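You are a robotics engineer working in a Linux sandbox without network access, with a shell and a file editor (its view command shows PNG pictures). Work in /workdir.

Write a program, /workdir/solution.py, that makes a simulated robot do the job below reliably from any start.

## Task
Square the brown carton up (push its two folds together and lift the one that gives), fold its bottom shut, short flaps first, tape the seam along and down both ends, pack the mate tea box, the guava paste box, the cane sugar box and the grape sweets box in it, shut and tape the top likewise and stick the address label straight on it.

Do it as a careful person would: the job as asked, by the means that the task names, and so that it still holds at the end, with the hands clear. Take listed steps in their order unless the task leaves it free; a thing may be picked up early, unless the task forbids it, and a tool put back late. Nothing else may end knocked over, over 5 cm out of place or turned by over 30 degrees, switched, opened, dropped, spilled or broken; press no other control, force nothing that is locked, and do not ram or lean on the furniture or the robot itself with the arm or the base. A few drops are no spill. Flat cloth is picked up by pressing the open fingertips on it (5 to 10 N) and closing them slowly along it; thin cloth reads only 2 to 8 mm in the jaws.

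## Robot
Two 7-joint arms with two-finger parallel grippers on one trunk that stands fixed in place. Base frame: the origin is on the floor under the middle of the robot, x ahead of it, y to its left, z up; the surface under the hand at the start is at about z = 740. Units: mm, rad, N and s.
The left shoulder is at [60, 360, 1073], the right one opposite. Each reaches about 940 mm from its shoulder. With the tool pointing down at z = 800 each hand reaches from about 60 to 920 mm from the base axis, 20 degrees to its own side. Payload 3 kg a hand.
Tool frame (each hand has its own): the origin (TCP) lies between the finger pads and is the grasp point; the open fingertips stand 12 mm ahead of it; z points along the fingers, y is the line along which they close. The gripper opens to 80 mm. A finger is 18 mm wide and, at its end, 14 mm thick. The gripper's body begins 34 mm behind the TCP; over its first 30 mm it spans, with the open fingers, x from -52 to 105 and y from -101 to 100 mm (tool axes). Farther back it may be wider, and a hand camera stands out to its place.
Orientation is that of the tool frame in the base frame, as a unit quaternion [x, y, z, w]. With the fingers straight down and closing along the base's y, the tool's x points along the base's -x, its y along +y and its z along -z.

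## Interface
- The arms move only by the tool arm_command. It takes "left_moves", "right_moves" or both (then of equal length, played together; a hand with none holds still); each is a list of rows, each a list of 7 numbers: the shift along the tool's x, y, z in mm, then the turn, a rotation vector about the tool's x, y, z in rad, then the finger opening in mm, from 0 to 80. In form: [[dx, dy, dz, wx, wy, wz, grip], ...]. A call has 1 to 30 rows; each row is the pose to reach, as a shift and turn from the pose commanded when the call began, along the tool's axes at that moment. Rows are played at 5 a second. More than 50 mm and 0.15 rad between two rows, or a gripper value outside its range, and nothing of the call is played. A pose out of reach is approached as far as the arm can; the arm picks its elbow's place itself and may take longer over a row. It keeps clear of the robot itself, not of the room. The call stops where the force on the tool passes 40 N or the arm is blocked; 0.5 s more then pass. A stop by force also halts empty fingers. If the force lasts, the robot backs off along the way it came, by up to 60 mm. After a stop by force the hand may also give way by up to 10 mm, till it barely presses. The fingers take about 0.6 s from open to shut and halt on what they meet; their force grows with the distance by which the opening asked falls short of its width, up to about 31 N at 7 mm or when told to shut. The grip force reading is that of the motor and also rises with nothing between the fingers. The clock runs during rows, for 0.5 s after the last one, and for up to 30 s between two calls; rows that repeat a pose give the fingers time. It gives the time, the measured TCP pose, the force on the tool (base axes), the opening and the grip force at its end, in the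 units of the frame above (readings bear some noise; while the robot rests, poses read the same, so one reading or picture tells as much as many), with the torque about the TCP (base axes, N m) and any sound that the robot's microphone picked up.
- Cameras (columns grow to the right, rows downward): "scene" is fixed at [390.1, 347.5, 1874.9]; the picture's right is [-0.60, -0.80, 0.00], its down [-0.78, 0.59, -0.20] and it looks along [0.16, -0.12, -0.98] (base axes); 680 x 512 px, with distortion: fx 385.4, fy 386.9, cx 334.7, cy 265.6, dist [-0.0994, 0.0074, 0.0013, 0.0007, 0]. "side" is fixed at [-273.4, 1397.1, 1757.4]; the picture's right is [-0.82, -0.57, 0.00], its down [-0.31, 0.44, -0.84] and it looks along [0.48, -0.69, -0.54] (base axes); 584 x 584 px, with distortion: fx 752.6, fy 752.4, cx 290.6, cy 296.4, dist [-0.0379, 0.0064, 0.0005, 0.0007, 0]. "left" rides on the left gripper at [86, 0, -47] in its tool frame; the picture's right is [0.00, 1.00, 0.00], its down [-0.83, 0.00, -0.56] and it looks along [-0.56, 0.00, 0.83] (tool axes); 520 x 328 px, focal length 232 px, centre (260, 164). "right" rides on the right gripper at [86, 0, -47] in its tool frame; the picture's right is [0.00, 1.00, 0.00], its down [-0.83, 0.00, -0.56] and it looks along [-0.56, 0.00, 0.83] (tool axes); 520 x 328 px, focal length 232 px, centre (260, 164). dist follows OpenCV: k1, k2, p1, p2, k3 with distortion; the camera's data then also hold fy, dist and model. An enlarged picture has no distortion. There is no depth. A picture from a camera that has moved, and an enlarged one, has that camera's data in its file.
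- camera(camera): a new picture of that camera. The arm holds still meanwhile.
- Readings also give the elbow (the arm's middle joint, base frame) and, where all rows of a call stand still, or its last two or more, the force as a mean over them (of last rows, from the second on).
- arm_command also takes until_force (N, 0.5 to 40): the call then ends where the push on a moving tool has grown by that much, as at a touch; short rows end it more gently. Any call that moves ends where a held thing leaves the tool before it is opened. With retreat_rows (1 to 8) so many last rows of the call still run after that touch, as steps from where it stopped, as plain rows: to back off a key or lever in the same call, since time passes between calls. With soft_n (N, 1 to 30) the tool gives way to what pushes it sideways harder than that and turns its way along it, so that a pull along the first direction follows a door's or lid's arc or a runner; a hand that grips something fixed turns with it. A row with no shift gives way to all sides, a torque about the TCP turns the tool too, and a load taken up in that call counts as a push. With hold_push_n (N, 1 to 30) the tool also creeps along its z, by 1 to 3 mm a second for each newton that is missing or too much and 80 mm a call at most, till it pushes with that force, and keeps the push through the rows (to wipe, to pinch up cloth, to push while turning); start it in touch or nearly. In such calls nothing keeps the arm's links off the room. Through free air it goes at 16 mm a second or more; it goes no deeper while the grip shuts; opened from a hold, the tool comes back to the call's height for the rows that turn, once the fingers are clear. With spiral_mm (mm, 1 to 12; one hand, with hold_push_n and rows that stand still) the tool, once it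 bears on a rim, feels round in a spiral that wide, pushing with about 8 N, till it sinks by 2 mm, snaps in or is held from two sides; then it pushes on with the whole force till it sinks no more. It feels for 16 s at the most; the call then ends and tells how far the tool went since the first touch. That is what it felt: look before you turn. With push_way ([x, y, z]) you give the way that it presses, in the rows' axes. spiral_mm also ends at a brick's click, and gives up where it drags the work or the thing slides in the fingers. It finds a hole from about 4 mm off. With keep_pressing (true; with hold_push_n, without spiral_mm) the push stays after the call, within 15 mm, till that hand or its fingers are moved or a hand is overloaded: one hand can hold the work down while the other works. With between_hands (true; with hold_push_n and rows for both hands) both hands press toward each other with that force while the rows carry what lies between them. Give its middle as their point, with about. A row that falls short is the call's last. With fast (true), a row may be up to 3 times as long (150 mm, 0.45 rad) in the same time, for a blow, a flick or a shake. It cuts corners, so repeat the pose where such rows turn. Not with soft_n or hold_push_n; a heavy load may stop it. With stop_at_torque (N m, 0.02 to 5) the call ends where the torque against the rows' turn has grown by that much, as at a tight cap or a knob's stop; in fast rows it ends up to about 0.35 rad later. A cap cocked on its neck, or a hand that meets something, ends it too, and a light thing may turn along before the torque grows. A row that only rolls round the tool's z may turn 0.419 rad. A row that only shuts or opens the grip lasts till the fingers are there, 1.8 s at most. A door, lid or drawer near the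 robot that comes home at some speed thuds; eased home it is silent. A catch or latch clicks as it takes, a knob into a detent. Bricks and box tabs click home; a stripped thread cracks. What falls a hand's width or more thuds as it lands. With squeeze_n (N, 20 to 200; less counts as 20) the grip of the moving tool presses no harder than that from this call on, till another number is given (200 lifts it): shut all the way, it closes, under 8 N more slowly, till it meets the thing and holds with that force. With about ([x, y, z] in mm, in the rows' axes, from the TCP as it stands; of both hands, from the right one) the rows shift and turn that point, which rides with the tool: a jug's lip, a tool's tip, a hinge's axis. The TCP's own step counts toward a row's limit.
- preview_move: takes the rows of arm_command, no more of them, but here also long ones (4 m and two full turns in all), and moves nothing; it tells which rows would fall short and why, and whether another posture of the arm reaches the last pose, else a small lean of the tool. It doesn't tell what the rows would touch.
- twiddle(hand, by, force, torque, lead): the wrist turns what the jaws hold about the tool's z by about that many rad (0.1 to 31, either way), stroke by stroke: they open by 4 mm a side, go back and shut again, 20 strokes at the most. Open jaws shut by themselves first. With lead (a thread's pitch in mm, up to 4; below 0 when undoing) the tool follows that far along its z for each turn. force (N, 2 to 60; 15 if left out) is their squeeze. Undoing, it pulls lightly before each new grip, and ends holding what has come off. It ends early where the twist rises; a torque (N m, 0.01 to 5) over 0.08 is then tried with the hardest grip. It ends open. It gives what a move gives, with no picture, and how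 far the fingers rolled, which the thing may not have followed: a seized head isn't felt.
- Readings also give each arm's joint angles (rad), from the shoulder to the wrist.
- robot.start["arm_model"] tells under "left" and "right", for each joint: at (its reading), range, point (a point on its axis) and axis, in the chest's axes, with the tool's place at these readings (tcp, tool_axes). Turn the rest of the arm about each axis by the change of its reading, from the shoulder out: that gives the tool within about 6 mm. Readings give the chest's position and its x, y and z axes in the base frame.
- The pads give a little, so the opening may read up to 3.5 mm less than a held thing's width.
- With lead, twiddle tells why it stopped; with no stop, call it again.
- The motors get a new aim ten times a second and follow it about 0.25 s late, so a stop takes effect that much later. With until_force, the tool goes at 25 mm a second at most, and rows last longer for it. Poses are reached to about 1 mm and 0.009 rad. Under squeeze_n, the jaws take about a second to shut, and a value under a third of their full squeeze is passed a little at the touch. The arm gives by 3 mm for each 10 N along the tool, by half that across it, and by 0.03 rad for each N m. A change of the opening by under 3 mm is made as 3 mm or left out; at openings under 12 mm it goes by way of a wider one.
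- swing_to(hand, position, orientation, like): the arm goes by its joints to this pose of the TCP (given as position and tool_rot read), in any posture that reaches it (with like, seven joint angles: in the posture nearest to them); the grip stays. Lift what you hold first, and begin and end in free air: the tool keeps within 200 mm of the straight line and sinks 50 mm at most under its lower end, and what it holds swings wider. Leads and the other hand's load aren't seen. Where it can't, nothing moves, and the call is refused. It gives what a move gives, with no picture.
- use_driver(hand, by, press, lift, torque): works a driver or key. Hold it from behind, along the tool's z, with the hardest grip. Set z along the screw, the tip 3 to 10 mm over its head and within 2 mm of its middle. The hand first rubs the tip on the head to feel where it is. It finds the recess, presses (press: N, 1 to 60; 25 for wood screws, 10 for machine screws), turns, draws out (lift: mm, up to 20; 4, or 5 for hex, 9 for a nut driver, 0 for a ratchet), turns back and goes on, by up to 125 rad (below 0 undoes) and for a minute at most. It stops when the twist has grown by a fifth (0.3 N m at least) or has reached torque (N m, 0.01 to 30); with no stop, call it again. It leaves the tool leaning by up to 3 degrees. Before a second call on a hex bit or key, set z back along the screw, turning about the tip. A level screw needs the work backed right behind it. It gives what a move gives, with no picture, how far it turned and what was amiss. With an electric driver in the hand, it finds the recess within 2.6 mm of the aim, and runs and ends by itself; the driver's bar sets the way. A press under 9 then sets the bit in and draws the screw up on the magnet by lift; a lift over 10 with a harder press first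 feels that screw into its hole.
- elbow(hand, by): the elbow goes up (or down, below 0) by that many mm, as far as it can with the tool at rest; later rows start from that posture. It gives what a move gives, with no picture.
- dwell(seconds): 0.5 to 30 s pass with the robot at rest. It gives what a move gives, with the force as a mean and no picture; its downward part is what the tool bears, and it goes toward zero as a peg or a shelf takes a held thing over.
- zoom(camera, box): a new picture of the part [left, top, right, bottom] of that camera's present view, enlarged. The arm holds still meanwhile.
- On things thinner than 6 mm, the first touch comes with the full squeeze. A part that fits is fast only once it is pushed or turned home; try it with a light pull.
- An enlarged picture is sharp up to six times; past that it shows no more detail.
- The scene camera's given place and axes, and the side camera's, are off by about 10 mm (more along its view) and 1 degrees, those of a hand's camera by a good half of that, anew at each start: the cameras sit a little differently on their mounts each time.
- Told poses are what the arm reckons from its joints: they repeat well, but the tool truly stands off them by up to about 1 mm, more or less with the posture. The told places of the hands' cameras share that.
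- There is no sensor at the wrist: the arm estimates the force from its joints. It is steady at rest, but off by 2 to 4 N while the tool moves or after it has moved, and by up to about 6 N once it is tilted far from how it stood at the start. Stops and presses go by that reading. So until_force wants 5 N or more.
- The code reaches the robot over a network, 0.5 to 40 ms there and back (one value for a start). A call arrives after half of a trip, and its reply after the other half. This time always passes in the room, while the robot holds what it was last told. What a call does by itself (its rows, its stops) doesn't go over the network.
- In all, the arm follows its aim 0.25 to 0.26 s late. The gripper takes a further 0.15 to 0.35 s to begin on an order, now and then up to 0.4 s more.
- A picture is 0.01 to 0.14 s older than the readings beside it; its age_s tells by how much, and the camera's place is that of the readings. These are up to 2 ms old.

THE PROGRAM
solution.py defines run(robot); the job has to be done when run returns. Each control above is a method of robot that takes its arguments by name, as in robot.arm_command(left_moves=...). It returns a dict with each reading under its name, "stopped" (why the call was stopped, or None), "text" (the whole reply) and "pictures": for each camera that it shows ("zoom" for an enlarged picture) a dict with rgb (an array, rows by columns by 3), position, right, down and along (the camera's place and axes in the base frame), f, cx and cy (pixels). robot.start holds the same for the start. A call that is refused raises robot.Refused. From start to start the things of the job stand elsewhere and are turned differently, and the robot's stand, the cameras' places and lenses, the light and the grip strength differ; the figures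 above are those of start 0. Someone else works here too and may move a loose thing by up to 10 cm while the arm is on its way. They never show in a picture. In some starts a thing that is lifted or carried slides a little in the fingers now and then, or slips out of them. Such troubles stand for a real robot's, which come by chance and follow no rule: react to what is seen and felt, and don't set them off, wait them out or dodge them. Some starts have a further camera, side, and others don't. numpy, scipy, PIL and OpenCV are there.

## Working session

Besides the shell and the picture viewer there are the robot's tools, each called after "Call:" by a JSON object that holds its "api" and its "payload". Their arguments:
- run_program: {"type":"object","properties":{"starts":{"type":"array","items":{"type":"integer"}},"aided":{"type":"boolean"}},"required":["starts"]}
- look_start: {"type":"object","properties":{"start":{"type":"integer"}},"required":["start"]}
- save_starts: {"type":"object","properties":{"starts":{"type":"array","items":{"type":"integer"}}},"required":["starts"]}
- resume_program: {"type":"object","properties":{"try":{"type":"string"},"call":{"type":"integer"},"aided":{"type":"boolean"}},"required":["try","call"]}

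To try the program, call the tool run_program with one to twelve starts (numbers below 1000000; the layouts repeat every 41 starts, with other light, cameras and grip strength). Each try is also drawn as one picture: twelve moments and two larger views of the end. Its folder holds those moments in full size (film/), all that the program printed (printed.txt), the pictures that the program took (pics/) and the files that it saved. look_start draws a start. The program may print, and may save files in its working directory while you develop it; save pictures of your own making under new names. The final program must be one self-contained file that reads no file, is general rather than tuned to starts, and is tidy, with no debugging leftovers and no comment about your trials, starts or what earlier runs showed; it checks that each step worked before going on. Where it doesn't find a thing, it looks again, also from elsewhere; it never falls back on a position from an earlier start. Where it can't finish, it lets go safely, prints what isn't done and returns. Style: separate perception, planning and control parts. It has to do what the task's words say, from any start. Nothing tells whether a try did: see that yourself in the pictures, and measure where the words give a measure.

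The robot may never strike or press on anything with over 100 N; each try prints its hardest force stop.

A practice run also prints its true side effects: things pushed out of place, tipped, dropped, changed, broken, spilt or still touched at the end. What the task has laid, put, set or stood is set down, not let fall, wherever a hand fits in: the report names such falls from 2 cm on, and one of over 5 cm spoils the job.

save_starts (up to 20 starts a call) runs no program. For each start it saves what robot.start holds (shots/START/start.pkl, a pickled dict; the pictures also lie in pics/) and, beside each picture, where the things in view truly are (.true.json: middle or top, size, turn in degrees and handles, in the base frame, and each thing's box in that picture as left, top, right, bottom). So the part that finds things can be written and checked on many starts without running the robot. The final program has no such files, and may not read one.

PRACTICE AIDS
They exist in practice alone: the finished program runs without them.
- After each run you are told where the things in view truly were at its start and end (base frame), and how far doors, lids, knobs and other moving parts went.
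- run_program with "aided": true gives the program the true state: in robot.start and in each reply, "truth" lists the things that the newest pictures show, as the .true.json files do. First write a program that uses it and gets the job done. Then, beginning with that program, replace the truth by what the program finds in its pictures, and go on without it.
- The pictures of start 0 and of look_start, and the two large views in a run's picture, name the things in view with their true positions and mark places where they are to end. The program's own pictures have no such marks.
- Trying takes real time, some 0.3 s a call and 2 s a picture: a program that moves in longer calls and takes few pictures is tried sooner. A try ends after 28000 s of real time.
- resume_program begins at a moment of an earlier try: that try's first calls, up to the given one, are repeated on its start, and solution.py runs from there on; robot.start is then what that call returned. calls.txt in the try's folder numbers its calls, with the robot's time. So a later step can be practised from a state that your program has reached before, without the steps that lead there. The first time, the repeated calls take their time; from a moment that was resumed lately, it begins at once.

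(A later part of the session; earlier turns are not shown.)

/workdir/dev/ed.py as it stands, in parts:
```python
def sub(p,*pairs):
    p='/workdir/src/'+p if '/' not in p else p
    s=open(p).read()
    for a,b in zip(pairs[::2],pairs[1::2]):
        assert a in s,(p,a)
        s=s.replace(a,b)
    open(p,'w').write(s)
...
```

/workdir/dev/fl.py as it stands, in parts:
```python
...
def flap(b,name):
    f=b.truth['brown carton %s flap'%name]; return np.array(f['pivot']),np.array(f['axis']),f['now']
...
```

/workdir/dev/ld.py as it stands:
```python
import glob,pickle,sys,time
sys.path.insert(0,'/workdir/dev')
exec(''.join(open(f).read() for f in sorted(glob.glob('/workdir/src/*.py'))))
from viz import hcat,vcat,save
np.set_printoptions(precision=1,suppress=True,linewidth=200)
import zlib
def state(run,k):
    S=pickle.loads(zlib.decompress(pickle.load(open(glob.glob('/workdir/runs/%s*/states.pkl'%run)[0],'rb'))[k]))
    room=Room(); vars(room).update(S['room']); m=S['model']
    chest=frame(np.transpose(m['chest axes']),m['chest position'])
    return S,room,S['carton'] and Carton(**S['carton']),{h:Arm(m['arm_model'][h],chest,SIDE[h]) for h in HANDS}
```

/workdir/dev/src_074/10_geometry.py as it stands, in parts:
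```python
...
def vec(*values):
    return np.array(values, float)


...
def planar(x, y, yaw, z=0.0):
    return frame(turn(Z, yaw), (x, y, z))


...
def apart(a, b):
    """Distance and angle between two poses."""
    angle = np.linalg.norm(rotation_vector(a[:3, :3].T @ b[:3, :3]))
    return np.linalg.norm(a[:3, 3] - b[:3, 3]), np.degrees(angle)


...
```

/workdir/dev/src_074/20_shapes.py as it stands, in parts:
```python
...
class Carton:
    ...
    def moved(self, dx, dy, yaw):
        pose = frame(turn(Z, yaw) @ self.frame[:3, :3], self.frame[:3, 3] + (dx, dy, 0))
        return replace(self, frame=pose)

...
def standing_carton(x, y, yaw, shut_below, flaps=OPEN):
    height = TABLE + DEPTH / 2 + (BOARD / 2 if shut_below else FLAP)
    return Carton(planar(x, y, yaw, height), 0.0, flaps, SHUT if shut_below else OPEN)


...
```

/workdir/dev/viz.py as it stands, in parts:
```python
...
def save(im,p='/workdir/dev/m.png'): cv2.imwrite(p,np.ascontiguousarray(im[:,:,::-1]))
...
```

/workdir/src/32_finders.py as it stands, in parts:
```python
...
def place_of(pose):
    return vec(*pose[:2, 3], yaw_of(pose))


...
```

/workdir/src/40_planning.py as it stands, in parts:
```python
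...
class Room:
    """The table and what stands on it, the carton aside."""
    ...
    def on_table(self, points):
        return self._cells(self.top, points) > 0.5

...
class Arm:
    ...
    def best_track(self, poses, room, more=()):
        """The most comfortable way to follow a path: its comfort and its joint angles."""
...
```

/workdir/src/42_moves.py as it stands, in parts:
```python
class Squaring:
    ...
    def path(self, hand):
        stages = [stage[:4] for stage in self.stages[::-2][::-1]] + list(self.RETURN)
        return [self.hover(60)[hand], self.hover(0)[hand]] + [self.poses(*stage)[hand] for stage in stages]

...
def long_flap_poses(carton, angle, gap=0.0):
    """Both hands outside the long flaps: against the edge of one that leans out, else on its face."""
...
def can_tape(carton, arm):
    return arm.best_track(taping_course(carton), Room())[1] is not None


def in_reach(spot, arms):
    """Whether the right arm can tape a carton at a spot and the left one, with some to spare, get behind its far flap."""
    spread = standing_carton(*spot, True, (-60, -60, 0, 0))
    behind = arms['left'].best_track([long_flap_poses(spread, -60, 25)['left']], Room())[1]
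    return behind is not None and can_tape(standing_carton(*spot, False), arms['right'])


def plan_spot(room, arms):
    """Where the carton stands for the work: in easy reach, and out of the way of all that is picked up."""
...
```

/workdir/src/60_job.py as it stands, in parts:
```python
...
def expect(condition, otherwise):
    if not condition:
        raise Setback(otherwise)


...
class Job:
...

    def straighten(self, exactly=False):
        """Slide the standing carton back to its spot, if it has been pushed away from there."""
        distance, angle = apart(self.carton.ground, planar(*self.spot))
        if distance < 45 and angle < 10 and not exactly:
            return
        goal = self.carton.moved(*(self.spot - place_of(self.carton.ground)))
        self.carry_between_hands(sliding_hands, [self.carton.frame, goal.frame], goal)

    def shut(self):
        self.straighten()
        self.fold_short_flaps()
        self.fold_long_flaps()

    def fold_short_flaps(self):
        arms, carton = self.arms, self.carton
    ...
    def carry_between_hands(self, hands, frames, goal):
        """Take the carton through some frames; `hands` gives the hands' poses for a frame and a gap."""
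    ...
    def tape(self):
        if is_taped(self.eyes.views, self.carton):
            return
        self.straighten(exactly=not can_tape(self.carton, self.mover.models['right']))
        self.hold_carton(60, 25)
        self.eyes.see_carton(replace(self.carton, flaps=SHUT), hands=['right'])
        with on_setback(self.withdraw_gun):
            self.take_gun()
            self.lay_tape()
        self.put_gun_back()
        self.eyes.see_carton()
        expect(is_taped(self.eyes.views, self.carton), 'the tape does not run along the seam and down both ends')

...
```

```bash
cd /workdir; ls runs/079_start26/film | head -20; ls runs/079_start26/pics | head -20; cat > /tmp/a.py <<'E'
exec(open('dev/ld.py').read())
for n in range(41):
    fs=sorted(glob.glob('/workdir/runs/0[67]*_start*/states.pkl'))
    break
seen={}
for f in fs:
    run=f.split('/')[-2]; n=int(run.split('start')[1].split('_')[0])%41
    try: S,room,carton,arms=state(run,1)
    except Exception as e: continue
    if room.top is None: continue
    xs=np.arange(300,640,2.5); on=room.on_table(np.c_[xs,np.full(len(xs),0),np.full(len(xs),740)])
    seen[n]=(xs[on][0], S['own'].get('spot'))
for n in sorted(seen): print(n,*seen[n])
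E
python3 /tmp/a.py
```

```text
00_0s.png
01_31s.png
02_53s.png
03_86s.png
04_109s.png
05_151s.png
06_189s.png
07_239s.png
08_300s.png
09_398s.png
10_492s.png
11_596s.png
000_left.json
000_left.png
000_right.json
000_right.png
000_scene.json
000_scene.png
000_side.json
000_side.png
003_left.json
003_left.png
004_right.json
004_right.png
007_left.json
007_left.png
008_right.json
008_right.png
010_left.json
010_left.png
011_right.json
011_right.png
1 500.0 [590.   30.    1.7]
2 400.0 [575.  15.   0.]
3 500.0 [590.   30.    1.7]
4 400.0 [575.   30.    1.7]
5 500.0 [590.    0.   -1.7]
6 550.0 [635.  15.   0.]
7 395.0 [575. -75. -10.]
8 500.0 [590.   15.   -1.1]
9 400.0 [575.  15.   0.]
10 450.0 [575.    0.   -1.7]
11 395.0 [575.   15.   -1.1]
12 395.0 [575.  15.   0.]
13 400.0 [575.    0.   -1.7]
14 500.0 [590.   30.    1.7]
15 400.0 [575.  -15.   -4.4]
16 445.0 [575.   15.   -1.1]
17 400.0 [575.   15.   -1.1]
18 400.0 [560.  -60.   -9.4]
19 450.0 [575.  -15.   -4.4]
20 400.0 [575.  15.   0.]
21 400.0 [575.  -15.   -4.4]
22 395.0 [575.  -30.   -6.1]
23 450.0 [575.   15.   -1.1]
24 400.0 [575.   30.    0.6]
25 400.0 [575.   15.   -1.1]
26 550.0 [650.   60.    3.9]
27 400.0 [545.  60.   5.]
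28 445.0 [575.  -45.   -7.8]
29 450.0 [575.   15.   -1.1]
30 400.0 [575.   30.    0.6]
31 550.0 [650.   60.    3.9]
32 500.0 [590.   45.    2.2]
33 400.0 [575.   30.    0.6]
34 500.0 [590.    0.   -2.8]
36 400.0 [575.  60.   5.]
39 500.0 [605.  -15.   -4.4]
40 550.0 [650.   60.    3.9]
```

View /workdir/runs/079_start26/v093_carton.jpg

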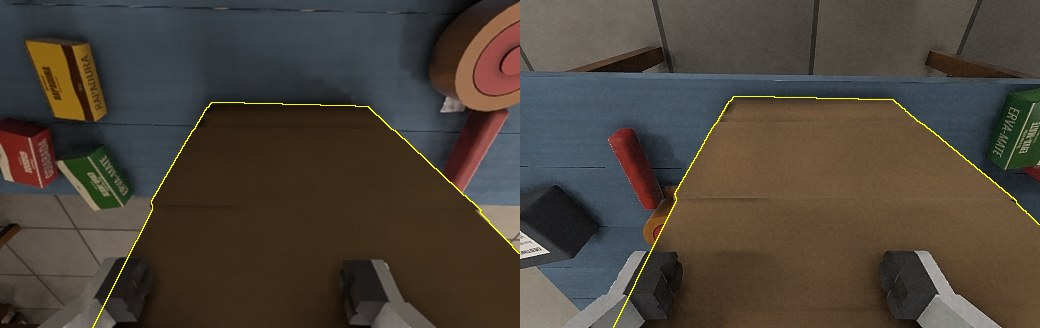

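```bash
cd /workdir; cp -r src dev/src_079; cat > /tmp/e.py <<'E'
exec(open('dev/ed.py').read())
sub('42_moves.py','''def in_reach(spot, arms):
    """Whether the right arm can tape a carton at a spot and the left one, with some to spare, get behind its far flap."""
    spread = standing_carton(*spot, True, (-60, -60, 0, 0))
    behind = arms['left'].best_track([long_flap_poses(spread, -60, 25)['left']], Room())[1]
    return behind is not None and can_tape(standing_carton(*spot, False), arms['right'])
''','''DRIFT = vec(4, 1, -2.5)          # how far a carton may wander from its spot while it is shut


def in_reach(spot, arms):
    """Whether, with some to spare, the left arm gets behind the far flap at a spot and the right one can tape there."""
    spread = standing_carton(*spot, True, (-60, -60, 0, 0))
    behind = arms['left'].best_track([long_flap_poses(spread, -60, 25)['left']], Room())[1]
    return behind is not None and all(can_tape(standing_carton(*place, False), arms['right'])
                                      for place in (spot, spot + DRIFT))
''')
sub('60_job.py','''    def straighten(self, exactly=False):
        """Slide the standing carton back to its spot, if it has been pushed away from there."""
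        distance, angle = apart(self.carton.ground, planar(*self.spot))
        if distance < 45 and angle < 10 and not exactly:
            return
        goal = self.carton.moved(*(self.spot - place_of(self.carton.ground)))
        self.carry_between_hands(sliding_hands, [self.carton.frame, goal.frame], goal)
''','''    def straighten(self):
        """Slide the standing carton back to its spot, if it has been pushed away from there."""
        distance, angle = apart(self.carton.ground, planar(*self.spot))
        if distance > 45 or angle > 10:
            self.slide_to(self.spot)

    def slide_to(self, place):
        """The hands end square to the end walls, which a skewed carton has at an angle."""
        goal = self.carton.moved(*(place - place_of(self.carton.ground)))
        self.carry_between_hands(sliding_hands, [self.carton.frame, goal.frame @ planar(0, 0, goal.skew)], goal)
''')
sub('60_job.py','''        self.straighten(exactly=not can_tape(self.carton, self.mover.models['right']))
''','''        self.straighten()
        if not can_tape(self.carton, self.mover.models['right']):
            self.slide_to(self.spot - (0, 0, 2))
            expect(can_tape(self.carton, self.mover.models['right']), "the carton is out of the tape gun's reach")
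''')
E
python3 /tmp/e.py; cat > /tmp/a.py <<'E'
exec(open('dev/ld.py').read())
fs=sorted(glob.glob('/workdir/runs/0[67]*_start*/states.pkl'))
seen={}
for f in fs:
    run=f.split('/')[-2]; n=int(run.split('start')[1].split('_')[0])%41
    try: S,room,carton,arms=state(run,1)
    except Exception as e: continue
    if room.top is None: continue
    seen[n]=run
from multiprocessing import Pool
def one(n):
    S,room,carton,arms=state(seen[n],1); t=time.time()
    return n,S['own'].get('spot'),plan_spot(room,arms),round(time.time()-t,1)
with Pool(4) as p:
    for r in p.imap(one,sorted(seen)): print(*r)
E
nproc; time python3 /tmp/a.py
```

```text
2
1 [590.   30.    1.7] [590.   30.    0.6] 2.1
2 [575.  15.   0.] [575.   15.   -1.1] 2.3
3 [590.   30.    1.7] [590.   30.    0.6] 2.4
4 [575.   30.    1.7] [575.   30.    0.6] 2.1
5 [590.    0.   -1.7] [590.    0.   -2.8] 2.1
6 [635.  15.   0.] [635.   30.    0.6] 7.4
7 [575. -75. -10.] [560.  -75.  -11.1] 2.4
8 [590.   15.   -1.1] [590.   15.   -1.1] 2.2
9 [575.  15.   0.] [575.   15.   -1.1] 2.1
10 [575.    0.   -1.7] [575.    0.   -2.8] 2.3
11 [575.   15.   -1.1] [575.   15.   -1.1] 2.2
12 [575.  15.   0.] [575.   15.   -1.1] 2.2
13 [575.    0.   -1.7] [575.    0.   -2.8] 2.2
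14 [590.   30.    1.7] [590.   30.    0.6] 2.2
15 [575.  -15.   -4.4] [575.  -15.   -4.4] 2.1
16 [575.   15.   -1.1] [575.   15.   -1.1] 2.1
17 [575.   15.   -1.1] [575.   15.   -1.1] 2.1
18 [560.  -60.   -9.4] [560.  -60.   -9.4] 2.6
19 [575.  -15.   -4.4] [575.  -15.   -4.4] 2.1
20 [575.  15.   0.] [575.   15.   -1.1] 2.1
21 [575.  -15.   -4.4] [575.  -15.   -4.4] 2.0
22 [575.  -30.   -6.1] [575.  -30.   -6.1] 2.3
23 [575.   15.   -1.1] [575.   15.   -1.1] 2.3
24 [575.   30.    0.6] [575.   30.    0.6] 2.0
25 [575.   15.   -1.1] [575.   15.   -1.1] 2.2
26 [650.   60.    3.9] [635.   45.    2.2] 6.1
27 [545.  60.   5.] [545.   60.    3.9] 2.2
28 [575.  -45.   -7.8] [575.  -45.   -7.8] 2.1
29 [575.   15.   -1.1] [575.   15.   -1.1] 2.0
30 [575.   30.    0.6] [575.   30.    0.6] 2.1
31 [650.   60.    3.9] [635.   30.    0.6] 6.6
32 [590.   45.    2.2] [590.   45.    2.2] 2.2
33 [575.   30.    0.6] [575.   30.    0.6] 2.2
34 [590.    0.   -2.8] [590.    0.   -2.8] 2.0
36 [575.  60.   5.] [575.   60.    3.9] 2.1
39 [605.  -15.   -4.4] [605.  -15.   -4.4] 2.9
40 [650.   60.    3.9] [635.   30.    0.6] 4.2
real	0m26.652s
user	0m49.521s
sys	0m0.161s
```

```bash
cd /workdir; grep -B7 -A0 "SETBACK" runs/079_start28/log.txt | sed -E 's/q\[[^]]*\]//g' | cut -c1-210; cat src/30_perception.py | sed -n 1,140p
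```

```text
#24 cam right
   carton [578.6 -86.9   5.5] skew -88.0 [0 0 0 0] sup 0.60/1135 moved [-1.4  1.2 -0.2] err[-0.6 -0.3 -0.2] 0.5 | C[572 -12 742] y-85 t0 w2 
   carton [578.6 -86.9   5.5] skew -88.0 [0 0 0 0] sup 0.60/1135 moved [-1.4  1.2 -0.2] err[-0.6 -0.3 -0.2] 0.5 | C[572 -12 742] y-85 t0 w2 
#26 34s drag/travel R[ 578  -86 1130] F[ 0.8  1.8 -1.3] w80  | C[572 -12 742] y-85 t0 w2  
#27 36s drag/travel R[578 -86 806] F[ 1.6  1.5 -0.2] w80  | C[572 -12 742] y-85 t0 w2  
#28 cam right
   carton [573.9 -84.6   7.9] skew -88.0 [0 0 0 0] sup 0.04/14 moved [-4.7  2.3  2.4] err[-8.4  1.7 -0.2] 2.9 | C[572 -12 742] y-85 t0 w2 
   SETBACK the carton seems to have been moved
--
   carton [577.3 -45.6 -10.1] skew 2.8 [ 2.4 -0.5 88.3 88.1] sup 0.58/859 moved [ 1.2 -1.3 -2.6] err[ 0.2 -1.7  0.5] -0.1 | C[501 -34 876] y-100 t90 w92 lb=92 rb=90
   carton [577.3 -45.  -10.2] skew 2.3 [ 2.4 -0.5 88.2 88.2] sup 0.56/818 moved [ 1.1 -0.7  1.3] err[ 0.3 -0.3  0.5] -0.2 | C[501 -34 876] y-100 t90 w92 lb=92 rb=90
#125 175s fold_long_flaps/travel L[ 657   -8 1178] F[-0.8 -0.2 -0.6] w80  R[ 472  -67 1178] F[-0.3  0.3 -1. ] w80  | C[501 -34 876] y-100 t90 w92 lb=92 rb=90 
#126 177s fold_long_flaps/travel L[ 682  -23 1007] F[ 0.1  0.1 -1.2] w80  R[ 472  -68 1007] F[ 1.7  1.8 -0.1] w80  | C[501 -34 876] y-100 t90 w92 lb=92 rb=90 
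#127 cam left
#128 cam right
   carton [577.2 -55.3  -9.9] skew 9.6 [-0.6 -0.5 88.3 88.1] sup 0.53/545 moved [-0.2 -9.7  0.2] err[ -0.6 -20.5   0.5] 0.1 | C[501 -34 876] y-100 t90 w92 lb=92 rb=90
   SETBACK the carton seems to have been moved
--
   carton [577.8 -44.2 -10.2] skew 1.5 [ 1.4  0.1 94.2 89. ] sup 0.58/1748 moved [0.6 0.1 0.2] err[-0.1  0.4  0.5] -0.2 | C[502 -33 876] y-100 t90 w91 lb=94 rb=91
   carton [577.8 -44.2 -10.2] skew 1.5 [ 1.4  0.1 94.1 89.1] sup 0.58/1744 moved [0.6 4.1 0.2] err[-0.1  0.4  0.5] -0.2 | C[502 -33 876] y-100 t90 w91 lb=94 rb=91
#161 226s fold_long_flaps/travel L[ 656   -7 1178] F[-0.2 -0.9 -2.4] w80  R[ 473  -66 1178] F[-1.2  0.4 -0.1] w80  | C[502 -33 876] y-100 t90 w91 lb=94 rb=91 
#162 228s fold_long_flaps/travel L[ 682  -22 1007] F[ 0.3 -0.9 -2.3] w80  R[ 473  -66 1007] F[-0.8 -0.7 -1.6] w80  | C[502 -33 876] y-100 t90 w91 lb=94 rb=91 
#163 cam left
#164 cam right
   carton [577.2 -55.5  -9.9] skew 9.5 [-0.8  0.1 94.2 89. ] sup 0.51/534 moved [ -0.6 -11.3   0.4] err[ -1.5 -21.7   0.5] 0.1 | C[502 -33 876] y-100 t90 w91 lb=94 rb=91
   SETBACK the carton seems to have been moved
--
   carton [578.5 -43.7 -10.5] skew 0.5 [ 4.1 -0.8 95.5 88.2] sup 0.56/886 moved [ 1.   0.  -0.1] err[0.9 1.7 0.5] -0.5 | C[502 -32 876] y-100 t90 w90 lb=95 rb=91
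   carton [578.5 -43.8 -10.6] skew 0.4 [ 4.  -0.7 95.6 88.2] sup 0.56/877 moved [ 1.   4.  -0.1] err[0.9 1.8 0.5] -0.6 | C[502 -32 876] y-100 t90 w90 lb=95 rb=91
#192 276s fold_long_flaps/travel L[ 658   -7 1178] F[0.3 0.9 0.4] w80  R[ 473  -65 1178] F[-1.4  2.2 -1. ] w80  | C[502 -32 876] y-100 t90 w90 lb=95 rb=91 
#193 277s fold_long_flaps/travel L[ 684  -23 1007] F[ 1.7  0.3 -0.4] w80  R[ 473  -64 1008] F[ 0.3  1.4 -1.8] w80  | C[502 -32 876] y-100 t90 w90 lb=95 rb=91 
#194 cam left
#195 cam right
   carton [579.9 -36.8 -10. ] skew -5.9 [-0.8 -0.8 95.5 88.2] sup 0.49/506 moved [1.4 6.9 0.5] err[ 4.  16.   0.5] -0.0 | C[502 -32 876] y-100 t90 w90 lb=95 rb=91
   SETBACK the carton seems to have been moved
--
#248 357s take_gun/travel R[ 630 -350 1131] F[-0.9  0.  -1.1] w50  | C[501 -31 876] y-100 t90 w90 bb=90 fb=90 lb=95 rb=91 
#249 359s take_gun/travel R[ 630 -350  817] F[-1.8  1.4 -1.9] w50  | C[501 -31 876] y-100 t90 w90 bb=90 fb=90 lb=95 rb=91 
#250 cam right
   locate red [ 534.6 -362.9    7. ] score 0.00 sup 0.23/77 red tape gun err[-37.4  -4.9] 1.0
#251 361s withdraw_gun/release_carton L[ 587   20 1015] F[ 2.3 -2.2  0.2] w72 | C[500 -31 876] y-100 t90 w89 bb=53 fb=53 lb=95 rb=91 
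#252 363s travel/rise L[ 586   19 1130] F[ 1.3 -0.9 -0.6] w72 | C[500 -31 876] y-100 t90 w89 bb=53 fb=53 lb=95 rb=91 
#253 366s swing/swing swing_to L[ 440  570 1130] F[ 0.9 -1.2 -0.6] w72  | C[500 -31 876] y-100 t90 w89 bb=53 fb=53 lb=95 rb=91 
   SETBACK the gun seems to have been moved
--
#282 409s lay_tape/bring R[ 516 -312 1051] F[-1.8  1.7 -6.4] w22  | C[501 -31 876] y-100 t90 w89 bb=90 fb=90 lb=95 rb=91  GUN droop -1 dx -2 dz 0 f43
#283 cam right
   seat [69.  0.  0.] 0.0
#284 410s withdraw_gun/release_carton L[ 586   23 1015] F[1.5 1.7 0.1] w72 | C[500 -30 876] y-100 t90 w89 bb=53 fb=53 lb=95 rb=91  GUN droop -1 dx -1 dz 1 f43
#285 412s travel/rise L[ 587   23 1212] F[1.4 0.6 1.2] w72 | C[500 -30 876] y-100 t90 w89 bb=53 fb=53 lb=95 rb=91  GUN droop -1 dx -1 dz 1 f43
#287 416s park/travel L[ 440  570 1212] F[ 1.  -1.1 -1.7] w72  | C[500 -30 876] y-100 t90 w89 bb=53 fb=53 lb=95 rb=91  GUN droop -1 dx -1 dz 1 f43
#288 418s on_setback/withdraw_gun R[ 516 -332 1117] F[-1.2  2.1 -3.6] w22 | C[500 -30 876] y-100 t90 w89 bb=53 fb=53 lb=95 rb=91  GUN droop -1 dx -2 dz 1 f44
   SETBACK the tape gun has shifted in the fingers
# ======================================================================== perception

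# Colours as log(red / green), log(blue / green) under white light.
COLOURS = {
    'table': (-0.21, 0.19), 'brown': (0.21, -0.28), 'red': (1.0, -0.1),
    'green': (-0.5, -0.65), 'yellow': (0.23, -1.0), 'purple': (0.39, 0.49),
}
# In the carton's dim inside, colours are faint; there they are told by how they differ from the board.
DIM_COLOURS = {
    'white': (-0.16, 0.26), 'brown': (0, 0), 'red': (0.42, 0.15),
    'green': (-0.25, -0.03), 'yellow': (0.03, -0.5), 'purple': (0.15, 0.65),
}
AREA = vec((280, 1120), (-800, 820))     # the x and y limits of all that is looked at


def lookup(image, uv, outside=0.0):
    """Interpolated values of an image at pixel positions of any shape."""
    flat = uv.reshape(-1, 2).astype(np.float32)
    padded = np.resize(flat, (-(-len(flat) // 512), 512, 2))
    values = cv2.remap(image, padded, None, cv2.INTER_LINEAR, borderValue=(outside,) * 3)
    return values.reshape(-1, *image.shape[2:])[:len(flat)].reshape(uv.shape[:-1] + image.shape[2:])


def plane_points(z, cell, area=AREA):
    xs, ys = (np.arange(low, high, cell) for low, high in area)
    return np.stack(np.broadcast_arrays(xs[:, None], ys[None], z), -1)


@dataclass
class Lens:
    """What is learnt about a hand's camera: the error of its mount and its colour cast."""
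    error: np.ndarray = field(default_factory=lambda: np.zeros(6))
    cast: np.ndarray = field(default_factory=lambda: np.zeros(2))

    def correction(self):
        return frame(cv2.Rodrigues(np.radians(self.error[3:]))[0], self.error[:3])

    def balanced(self, logs):
        """The logarithms of colours without the cast; what is overexposed stays white."""
        gains = np.insert(self.cast, 1, 0).astype(np.float32)
        return np.minimum(logs - gains, np.float32(np.log(261)) - gains.max())


def chroma_of(logs):
    return logs[..., [0, 2]] - logs[..., [1]]


class View:
    """One picture of a hand's camera."""

    def __init__(self, picture, tool, opening, lens):
        self.lens = lens
        self.told = frame(np.c_[picture['right'], picture['down'], picture['along']], picture['position'])
        self.focal, self.centre = picture['f'], vec(picture['cx'], picture['cy']) - 0.5
        self.rgb = np.asarray(picture['rgb'], np.float32)
        self.logs = np.log(cv2.GaussianBlur(self.rgb, (0, 0), 0.8) + 6)
        self.chroma, self.brightness = chroma_of(self.logs), self.logs[..., 1]
        self.tints = {}
        fingers = self.silhouette(placed(tool, finger_shape(opening)))
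        self.clear = 1 - cv2.dilate(fingers, np.ones((31, 31), np.uint8)).astype(np.float32)

    @property
    def pose(self):
        return self.told @ self.lens.correction()

    def project(self, points):
        """Pixel positions; points behind the camera land far outside the picture."""
        local = carry(inverse(self.pose), points)
        uv = self.centre + self.focal * local[..., :2] / np.maximum(local[..., 2:], 1)
        return np.where(local[..., 2:] > 12, uv, -9999.0)

    def sample(self, image, points):
        return lookup(image, self.project(points))

    def silhouette(self, shape, scale=1):
        mask = np.zeros(np.multiply(self.rgb.shape[:2], scale), np.uint8)
        for prism in shape:
            uv = self.project(edge_points(prism, 9)).reshape(-1, 2)
            uv = (uv[uv[:, 0] > -9999] + 0.5) * scale - 0.5
            if len(uv) > 2:
                cv2.fillConvexPoly(mask, cv2.convexHull(np.round(uv * 8).astype(np.int32)), 1, shift=3)
        return mask

    def tint(self, colour):
        """How well each pixel matches a colour, from 0 to 1."""
        if colour not in self.tints:
            chroma = chroma_of(self.lens.balanced(self.logs))
            if colour == 'other':
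                match = 1 - self.tint('table')
            elif colour == 'white':
                level = np.median(self.brightness[self.tint('table') > 0.5]) if self.tint('table').max() > 0.5 else 4.5
                match = np.clip((self.brightness - level) / 0.3 - 0.7, 0, 1) * (np.hypot(*chroma.T).T < 0.15)
            else:
                full = np.linalg.norm(COLOURS[colour])
                hue = unit(COLOURS[colour])
                strength, off = chroma @ hue, np.abs(chroma @ vec(-hue[1], hue[0]))
                match = (np.clip((strength - min(0.35 * full, 0.2)) / 0.09, 0, 1)
                         * np.clip((0.06 + 0.3 * strength - off) / 0.07, 0, 1))
                if colour == 'brown':
                    match *= np.clip((0.75 - strength) / 0.1, 0, 1)
            self.tints[colour] = match.astype(np.float32)
        return self.tints[colour]

    def adapt(self, points):
        """Tell colours anew, as they look in the dim inside of the carton that these points fill."""
        chroma = chroma_of(np.log(cv2.GaussianBlur(self.rgb, (0, 0), 1.5) + 3))
        chroma -= np.median(self.sample(chroma, points), axis=0)
        nearest = np.argmin([np.linalg.norm(chroma - colour, axis=-1) for colour in DIM_COLOURS.values()], axis=0)
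        for index, colour in enumerate(DIM_COLOURS):
            self.tints[colour] = np.float32(nearest == index)
            self.tints[colour + ' and white'] = np.maximum(self.tints[colour], self.tints['white'])


def learn_colour_cast(views):
    """The table is the bluest large thing before the robot, and its colour is known."""
    points = plane_points(TABLE, 5, vec((450, 800), (-550, 550)))
    chroma = np.vstack([view.sample(view.chroma, points)[view.sample(view.clear, points) > 0.99] for view in views])
    blueness = chroma @ (-1, 1)
    table = np.median(chroma[blueness > np.percentile(blueness, 70)], axis=0)
    for _ in range(5):
        table = np.median(chroma[np.linalg.norm(chroma - table, axis=1) < 0.15], axis=0)
    views[0].lens.cast = table - COLOURS['table']


def learn_mounts(views, lenses):
    """Find the errors of the cameras' mounts: the rays to one point must meet, from whatever pose."""
    cell = 1.25
    points = plane_points(TABLE, cell)
    sift, matcher = cv2.SIFT_create(1200, contrastThreshold=0.02), cv2.BFMatcher()
    found = []
    for view in views:
        uv = view.project(points)
        near = np.linalg.norm(points - view.pose[:3, 3], axis=-1) < 750
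        mask = cv2.erode(((lookup(view.clear, uv) > 0.99) & near).astype(np.uint8), np.ones((15, 15), np.uint8))
        keys, marks = sift.detectAndCompute(lookup(view.rgb.mean(-1), uv).astype(np.uint8), mask)
        if len(keys) > 10:
            spots = (np.array([key.pt[::-1] for key in keys]) - 0.25) * cell + AREA[:, 0]
            rays = carry(inverse(view.pose), np.c_[spots, np.full(len(keys), TABLE)])
            found.append((view, rays / np.linalg.norm(rays, axis=1)[:, None], marks))
    pairs = []
```

```bash
cd /workdir; ls runs/079_start28/v*; cat dev/mont.py | head -20; sed -n 140,263p src/30_perception.py
```

```text
runs/079_start28/v016_carton.jpg
runs/079_start28/v019_white.jpg
runs/079_start28/v024_carton.jpg
runs/079_start28/v028_carton.jpg
runs/079_start28/v036_carton.jpg
runs/079_start28/v041_carton.jpg
runs/079_start28/v045_carton.jpg
runs/079_start28/v055_carton.jpg
runs/079_start28/v061_carton.jpg
runs/079_start28/v087_carton.jpg
runs/079_start28/v094_carton.jpg
runs/079_start28/v106_carton.jpg
runs/079_start28/v112_carton.jpg
runs/079_start28/v122_carton.jpg
runs/079_start28/v128_carton.jpg
runs/079_start28/v137_carton.jpg
runs/079_start28/v143_carton.jpg
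runs/079_start28/v153_carton.jpg
runs/079_start28/v158_carton.jpg
runs/079_start28/v164_carton.jpg
runs/079_start28/v173_carton.jpg
runs/079_start28/v179_carton.jpg
runs/079_start28/v189_carton.jpg
runs/079_start28/v195_carton.jpg
runs/079_start28/v204_carton.jpg
runs/079_start28/v210_carton.jpg
runs/079_start28/v220_carton.jpg
runs/079_start28/v226_carton.jpg
runs/079_start28/v235_carton.jpg
runs/079_start28/v243_carton.jpg
runs/079_start28/v246_red.jpg
runs/079_start28/v250_red.jpg
runs/079_start28/v261_carton.jpg
runs/079_start28/v269_carton.jpg
runs/079_start28/v272_red.jpg
runs/079_start28/v276_red.jpg
runs/079_start28/v283_seat.jpg
import sys
from PIL import Image, ImageDraw
def mont(files,out,cols=2,rot=0,scale=1.0):
    ims=[Image.open(f).convert('RGB') for f in files]
    if rot: ims=[i.rotate(rot,expand=True) for i in ims]
    if scale!=1: ims=[i.resize((int(i.width*scale),int(i.height*scale)),Image.LANCZOS) for i in ims]
    w=max(i.width for i in ims);h=max(i.height for i in ims)
    rows=(len(ims)+cols-1)//cols
    M=Image.new('RGB',(w*cols,h*rows))
    for k,i in enumerate(ims):
        ImageDraw.Draw(i).text((3,3),files[k].split('/')[-1],fill=(255,255,0))
        M.paste(i,((k%cols)*w,(k//cols)*h))
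    M.save(out)
if __name__=='__main__':
    mont(sys.argv[4:],'/workdir/dev/m.png',int(sys.argv[1]),int(sys.argv[2]),float(sys.argv[3]))
    pairs = []
    for (a, rays_a, marks_a), (b, rays_b, marks_b) in itertools.combinations(found, 2):
        good = [m for m, n in matcher.knnMatch(marks_a, marks_b, k=2) if m.distance < 0.75 * n.distance]
        if good:
            pairs.append((a, b, rays_a[[m.queryIdx for m in good]], rays_b[[m.trainIdx for m in good]]))

    def misses(errors):
        for lens, error in zip(lenses, errors.reshape(-1, 6)):
            lens.error = error
        poses = {view: view.pose for view in views}
        out = []
        for a, b, rays_a, rays_b in pairs:
            base = unit(poses[b][:3, 3] - poses[a][:3, 3])
            plane_a, plane_b = np.cross(base, rays_a @ poses[a][:3, :3].T), np.cross(base, rays_b @ poses[b][:3, :3].T)
            out.append(np.cross(plane_a, plane_b) @ base / np.sqrt(np.sum(plane_a ** 2 + plane_b ** 2, 1)) * a.focal)
        return np.concatenate(out + [errors / np.tile([12, 12, 12, 1.5, 1.5, 1.5], len(lenses))])

    errors = np.zeros(6 * len(lenses))
    for scale in (4, 1, 0.4) if pairs else ():
        errors = least_squares(misses, errors, loss='cauchy', f_scale=scale, max_nfev=25).x
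    return int(np.sum(np.abs(misses(errors)) < 1))


def overhead(views, colour, z, cell, area=AREA):
    """For the cells of a level plane: the summed match of a colour, and how many views see the cell."""
    points = plane_points(z, cell, area)
    match, seen = np.zeros((2, *points.shape[:2]), np.float32)
    for view in views:
        uv = view.project(points)
        clear = lookup(view.clear, uv)
        match += lookup(view.tint(colour), uv) * clear
        seen += clear
    return match, seen


def search(views, colour, z, shape, yaws, area=AREA, ignored=(), cell=4.0):
    """Where, and turned how, a shape's top best covers a colour: x, y, yaw and a score up to 1."""
    match, seen = overhead(views, colour, z, cell, area)
    evidence = match / np.maximum(seen, 1)
    evidence[distance_to(ignored, plane_points(z, cell, area).reshape(-1, 3)).reshape(match.shape) < 0] = 0
    radius = int(np.linalg.norm(outline(shape)[:, :2], axis=1).max() / cell) + 6
    best = (0, 0, 0, -1)
    for yaw in yaws:
        inside = np.zeros((2 * radius + 1,) * 2, np.uint8)
        for prism in placed(planar(0, 0, yaw), shape):
            cv2.fillConvexPoly(inside, np.round((prism[1, :, 1::-1] / cell + radius) * 8).astype(np.int32), 1, shift=3)
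        rim = cv2.dilate(inside, np.ones((9, 9), np.uint8)) - inside
        score = cv2.filter2D(evidence, -1, inside / inside.sum() - 0.7 * rim / rim.sum(), borderType=cv2.BORDER_CONSTANT)
        at = np.unravel_index(score.argmax(), score.shape)
        if score[at] > best[3]:
            best = (*(area[:, 0] + cell * np.array(at)), yaw, score[at])
    return vec(*best)


def contour(view, shape, points):
    """Which of a shape's edge points lie on its silhouette, with their outward normals."""
    uv = view.project(points)
    along = np.gradient(uv, axis=1)
    length = np.linalg.norm(along, axis=-1)
    normal = along[..., ::-1] * (1, -1) / np.maximum(length, 1e-6)[..., None]
    mask = view.silhouette(shape, 3).astype(np.float32)
    ahead, behind = (lookup(mask, (uv + d * normal + 0.5) * 3 - 0.5) for d in (0.8, -0.8))
    normal *= np.sign(behind - ahead)[..., None]
    chosen = (np.abs(behind - ahead) > 0.9) & (length > 0.7) & (length < 200)
    chosen &= np.minimum(*(lookup(view.clear, uv + d * normal) for d in (3, -3))) > 0.99
    chosen[:, [0, -1]] = False
    return chosen, uv[chosen], normal[chosen], np.minimum(length[chosen], 12)


def edge_offsets(view, colour, uv, normal, reach):
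    """Along each normal: how far off the border of the colour lies, and whether there is one."""
    steps = np.arange(-reach - 3, reach + 3.25, 0.5)
    line = uv[:, None] + normal[:, None] * steps[:, None]
    rgb, match = lookup(view.rgb, line), lookup(view.tint(colour), line)
    contrast = np.linalg.norm(rgb[:, 8:-4] - rgb[:, 4:-8], axis=-1)
    border = np.clip(np.maximum(match[:, :-12], match[:, 2:-10]) - np.maximum(match[:, 12:], match[:, 11:-1]), 0, 1)
    border *= lookup(view.clear, line[:, 12:]) * lookup(view.clear, line[:, :-12])
    offsets = steps[6:-6]
    peak = np.argmax(np.minimum(contrast, 60) * border / (1 + (offsets / reach) ** 2) + contrast * border / 50, axis=1)
    rows = np.arange(len(uv))
    window = np.abs(offsets - offsets[peak, None]) <= 1.5
    strongest = np.max(contrast * window, axis=1, keepdims=True)
    weight = window * np.maximum(contrast - 0.6 * strongest, 0) + 1e-9 * window
    return weight @ offsets / weight.sum(1), (border[rows, peak] > 0.4) & (contrast[rows, peak] > 6)


@dataclass
class Fit:
    values: np.ndarray
    support: float      # share of the visible silhouette along which the picture has an edge
    length: float       # of that part of the silhouette, in pixels


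def fit(views, colour, shape_of, start, slack, reaches=(14, 10, 6, 4, 3, 2)):
    """Adjust a shape's parameters until its silhouette lies on the border of a colour in all views."""
    def points_of(values):
        return np.concatenate([edge_points(prism, 14) for prism in shape_of(values)])

    start, slack = np.array(start, float), np.array(slack, float)
    values, agreed, visible = start.copy(), 0.0, 0.0
    for reach in reaches:
        shape, points = shape_of(values), points_of(values)
        nudged = [points_of(values + 0.2 * step) for step in np.eye(len(values))]
        slopes, offsets, weights, visible = [np.zeros((0, len(values)))], [[]], [[]], 0.0
        for view in views:
            chosen, uv, normal, length = contour(view, shape, points)
            if len(uv):
                offset, found = edge_offsets(view, colour, uv, normal, reach)
                slope = [np.sum((view.project(other[chosen]) - uv) * normal, 1) / 0.2 for other in nudged]
                slopes.append(np.transpose(slope)[found])
                offsets.append(offset[found])
                weights.append(length[found])
                visible += length.sum()
        slopes, offsets, weights = map(np.concatenate, (slopes, offsets, weights))
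        step = np.zeros(len(values))
        for scale in np.geomspace(reach, 0.2 * reach + 0.1, 5):
            trust = weights / 4 / (1 + ((offsets - slopes @ step) / scale) ** 2) ** 2
            step = np.linalg.solve(slopes.T * trust @ slopes + np.diag(slack ** -2),
                                   slopes.T * trust @ offsets + (start - values) / slack ** 2)
        values += step
        agreed = weights[np.abs(offsets - slopes @ step) < 1.2].sum()
    return Fit(values, agreed / max(visible, 1), agreed)
```

```bash
cd /workdir; R=runs/079_start28; python3 - <<'E'
import sys; sys.path.insert(0,'dev')
from PIL import Image
R='runs/079_start28/'
ims=[Image.open(R+f) for f in ('v024_carton.jpg','v128_carton.jpg','v028_carton.jpg','v250_red.jpg','v283_seat.jpg','v246_red.jpg')]
print([i.size for i in ims])
M=Image.new('RGB',(1040,328*4))
M.paste(ims[0],(0,0));M.paste(ims[1],(0,328));M.paste(ims[2],(0,656));M.paste(ims[3],(520,656));M.paste(ims[4],(0,984));M.paste(ims[5],(520,984));M.save('dev/m.png')
E
cat src/32_finders.py | sed -n 1,168p
```

```text
[(1040, 328), (1040, 328), (520, 328), (520, 328), (520, 328), (520, 328)]
def locate(views, colour, shape, z, guess, reaches=(8, 6, 4, 3, 2)):
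    """Fit a shape that lies level at a known height; returns its pose and the fit."""
    found = fit(views, colour, lambda v: placed(planar(*v, z), shape), guess[:3], (10, 10, 6), reaches)
    return planar(*found.values, z), found


def around(pose, radius):
    return pose[:2, 3, None] + vec(-radius, radius)


def place_of(pose):
    return vec(*pose[:2, 3], yaw_of(pose))


def find_box(views, name, gun):
    """The pose of a box that rests on the table on any of its faces, or None. The gun is as red as one of them."""
    colour, size = BOXES[name]
    ignored = placed(gun, [span((GUN_TAIL - 20, 200), (-35, 35), (-100, 100)), drum(65, 200, GUN_ROLL)])
    best, support = None, 0.45
    for rest in (np.eye(3), turn(X, 90), turn(Y, 90)):
        extent = np.abs(rest) @ size
        guess = search(views, colour, TABLE + extent[2], [block(extent)], range(0, 180, 6), ignored=ignored)
        pose, found = locate(views, 'other', [block(extent)], TABLE + extent[2] / 2, guess)
        if guess[3] > 0.25 and found.support > support:
            best, support = pose @ frame(rest), found.support + 0.1
    return best


def inside_points(carton):
    return carry(carton.ground, grid(range(-70, 71, 3), range(-105, 106, 3), [TABLE + 70]))


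def shows_inside(views, name, carton):
    """Whether a box's colour is to be seen in the carton."""
    return share_of(views, BOXES[name][0], inside_points(carton)) > 0.05


def find_box_inside(views, name, carton, stack):
    """The pose, in the carton's frame, of a box that lies flat on the stack or on the floor beside it; or None."""
    colour, size = BOXES[name]
    for floor in (stack, CARTON_FLOOR):
        guess = search(views, colour, floor + size[2], [block(size)], range(0, 180, 6), around(carton.frame, 120))
        pose, found = locate(views, colour + ' and white', [block(size)], floor + size[2] / 2, guess, (14, 10, 6, 4, 3))
        pose = inverse(carton.ground) @ pose
        if abs(pose[1, 3]) < 45:
            break
    return pose if found.support > 0.4 else None


def find_gun(views):
    z = TABLE + GUN_HEIGHT / 2
    guess = search(views, 'red', z + 22, gun_red_shape(), range(0, 360, 5))
    pose, found = locate(views, 'red', gun_red_shape(), z, guess)
    return pose if guess[3] > 0.4 and found.support > 0.6 else None


def find_gun_seat(view, tool):
    """The tool's pose on the gun, from where it took hold: the gun may have sagged, or slid till its tail shows."""
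    def handle(values):
        return placed(tool @ frame(turn(Y, values[0]), (0, *values[1:])) @ inverse(GUN_GRIP), gun_red_shape()[:1])

    along = np.arange(-4, 70, 2)
    red = view.sample(view.tint('red'), carry(tool, grid(along, [0], [-12]))) > 0.5
    if not red[-8:].any():
        return frame(origin=(GUN_GRIP[0, 3] - GUN_TAIL - along[red].max(initial=4), 0, 0))
    found = fit([view], 'red', handle, (0, 0, 0), (5, 2, 3), (24, 14, 8, 5, 3))
    return frame(turn(Y, -found.values[0] if found.support > 0.3 else 0))


def is_taped(views, carton):
    """Whether the tape, which is redder than the board, runs along the seam and down both ends."""
    def redder(views, ys, zs):
        def redness(xs):
            return np.median([view.sample(view.chroma[..., 0], carry(carton.ground, grid(xs, ys, zs))) for view in views])
        return bool(views) and min(redness([-12, -8]), redness([8, 12])) > redness([-52, -46, 46, 52]) + 0.06

    seam = [redder(views, range(y, y + 40, 5), [carton.crease + 2]) for y in range(-100, 100, 40)]
    ends = [redder([view for view in views if end * (inverse(carton.ground) @ view.pose)[1, 3] > 180],
                     [end * HALF_LONG], carton.crease - np.arange(12, 36, 3)) for end in (1, -1)]
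    return all(seam + ends)


def find_label_on(views, carton):
    """The pose of a label on the carton's top, or None."""
    z, shape = carton.crease + 2, [block(LABEL)]
    guess = search(views, 'white', z, shape, range(0, 180, 6), around(carton.frame, 100))
    pose, found = locate(views, 'white', shape, z, guess)
    on_top = np.all(np.abs((inverse(carton.ground) @ pose)[:2, 3]) < (HALF_SHORT, HALF_LONG))
    return pose if on_top and guess[3] > 0.3 and found.support > 0.4 else None


def find_label(views):
    """The label on its feeder, which hands it out toward the worker."""
    z, shape = TABLE + LABEL_HEIGHT, [block(LABEL)]
    guess = search(views, 'white', z, shape, range(0, 180, 6))
    pose, found = locate(views, 'white', shape, z, guess)
    if guess[3] < 0.45 or found.support < 0.6:
        return None
    return pose if pose[0, 0] > 0 else pose @ planar(0, 0, 180)


def share_of(views, colour, points):
    """The share of all sightings of some points that show a colour."""
    clear = [view.sample(view.clear, points) for view in views]
    match = sum(np.sum(view.sample(view.tint(colour), points) * seen) for view, seen in zip(views, clear))
    return match / max(np.sum(clear), 1)


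def fit_carton(views, guess, reaches=(14, 10, 6, 4, 3, 2)):
    """Adjust a carton's place, skew and flaps to the views; returns it and the fit."""
    flat = guess.skew == FLAT

    def carton_of(values):
        if flat:
            return guess.moved(*values)
        carton = replace(guess.moved(*values[:3]), skew=guess.skew + values[3], flaps=tuple(guess.flaps + values[4:]))
        if not guess.standing:
            carton.frame[2, 3] = TABLE + SHORT / 2 * cos(carton.skew) + BOARD
        return carton

    slack = (15, 15, 8) if flat else (15, 15, 8, 0.2 if guess.other_flaps == SHUT else 5, 6, 6, 6, 6)
    found = fit(views, 'brown', lambda values: carton_of(values).shape(), np.zeros(len(slack)), slack, reaches)
    return carton_of(found.values), found


def searched_carton(views, guess):
    """A carton moved to where its footprint, and then its silhouettes, best cover the brown in the views."""
    def cover(shift):
        shape = guess.moved(*shift).shape()
        return sum(np.sum(view.silhouette(shape) * view.clear * (view.tint('brown') - 0.5)) for view in views)

    points = carry(inverse(guess.ground), outline(guess.shape(), 2))
    points = points[points[:, 2] < TABLE + 15]
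    footprint = span(*zip(points.min(0), points.max(0)))
    found = search(views, 'brown', TABLE + 5, [footprint], yaw_of(guess.ground) + np.arange(-88, 89, 4))
    shift = max(found[:3] - place_of(guess.ground), np.zeros(3), key=cover)
    for step in (32, 32, 16, 16, 8, 8, 4) if guess.skew != FLAT else ():
        shift = max(shift + grid((-step, 0, step), (-step, 0, step), (-step / 2, 0, step / 2)), key=cover)
    return guess.moved(*shift)


def find_carton(views, *guesses):
    """The carton in one of the states that are expected, where it is expected or anywhere else; or None."""
    fits = []
    for guess in itertools.chain(guesses, (searched_carton(views, guess) for guess in guesses)):
        fits.append(fit_carton(views, guess))
        if fits[-1][1].support > 0.7:
            break
    carton, found = max(fits, key=lambda pair: pair[1].support)
    return carton if found.support > 0.5 else None


def find_flat_carton(views):
    """The slots between the upper layer's flaps tell which way round the flat carton lies."""
    carton = find_carton(views, lying_carton(600, 0, 0, FLAT))
    if carton is None:
        return None

    def slot_darkness(candidate):
        strip = grid([*range(-128, -68, 4), *range(72, 132, 4)], np.arange(-7, 8) + (LONG - SHORT) / 2, [TABLE + 11])
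        points = carry(candidate.ground, strip)
        strips = [view.sample(view.brightness, points).reshape(-1, 15) for view in views
                  if view.sample(view.clear, points).min() > 0.99]
        return sum(np.mean(np.median(strip, 1) - strip.min(1)) for strip in strips)

    return fit_carton(views, max(carton, carton.moved(0, 0, 180), key=slot_darkness), (4, 3, 2))[0]
```

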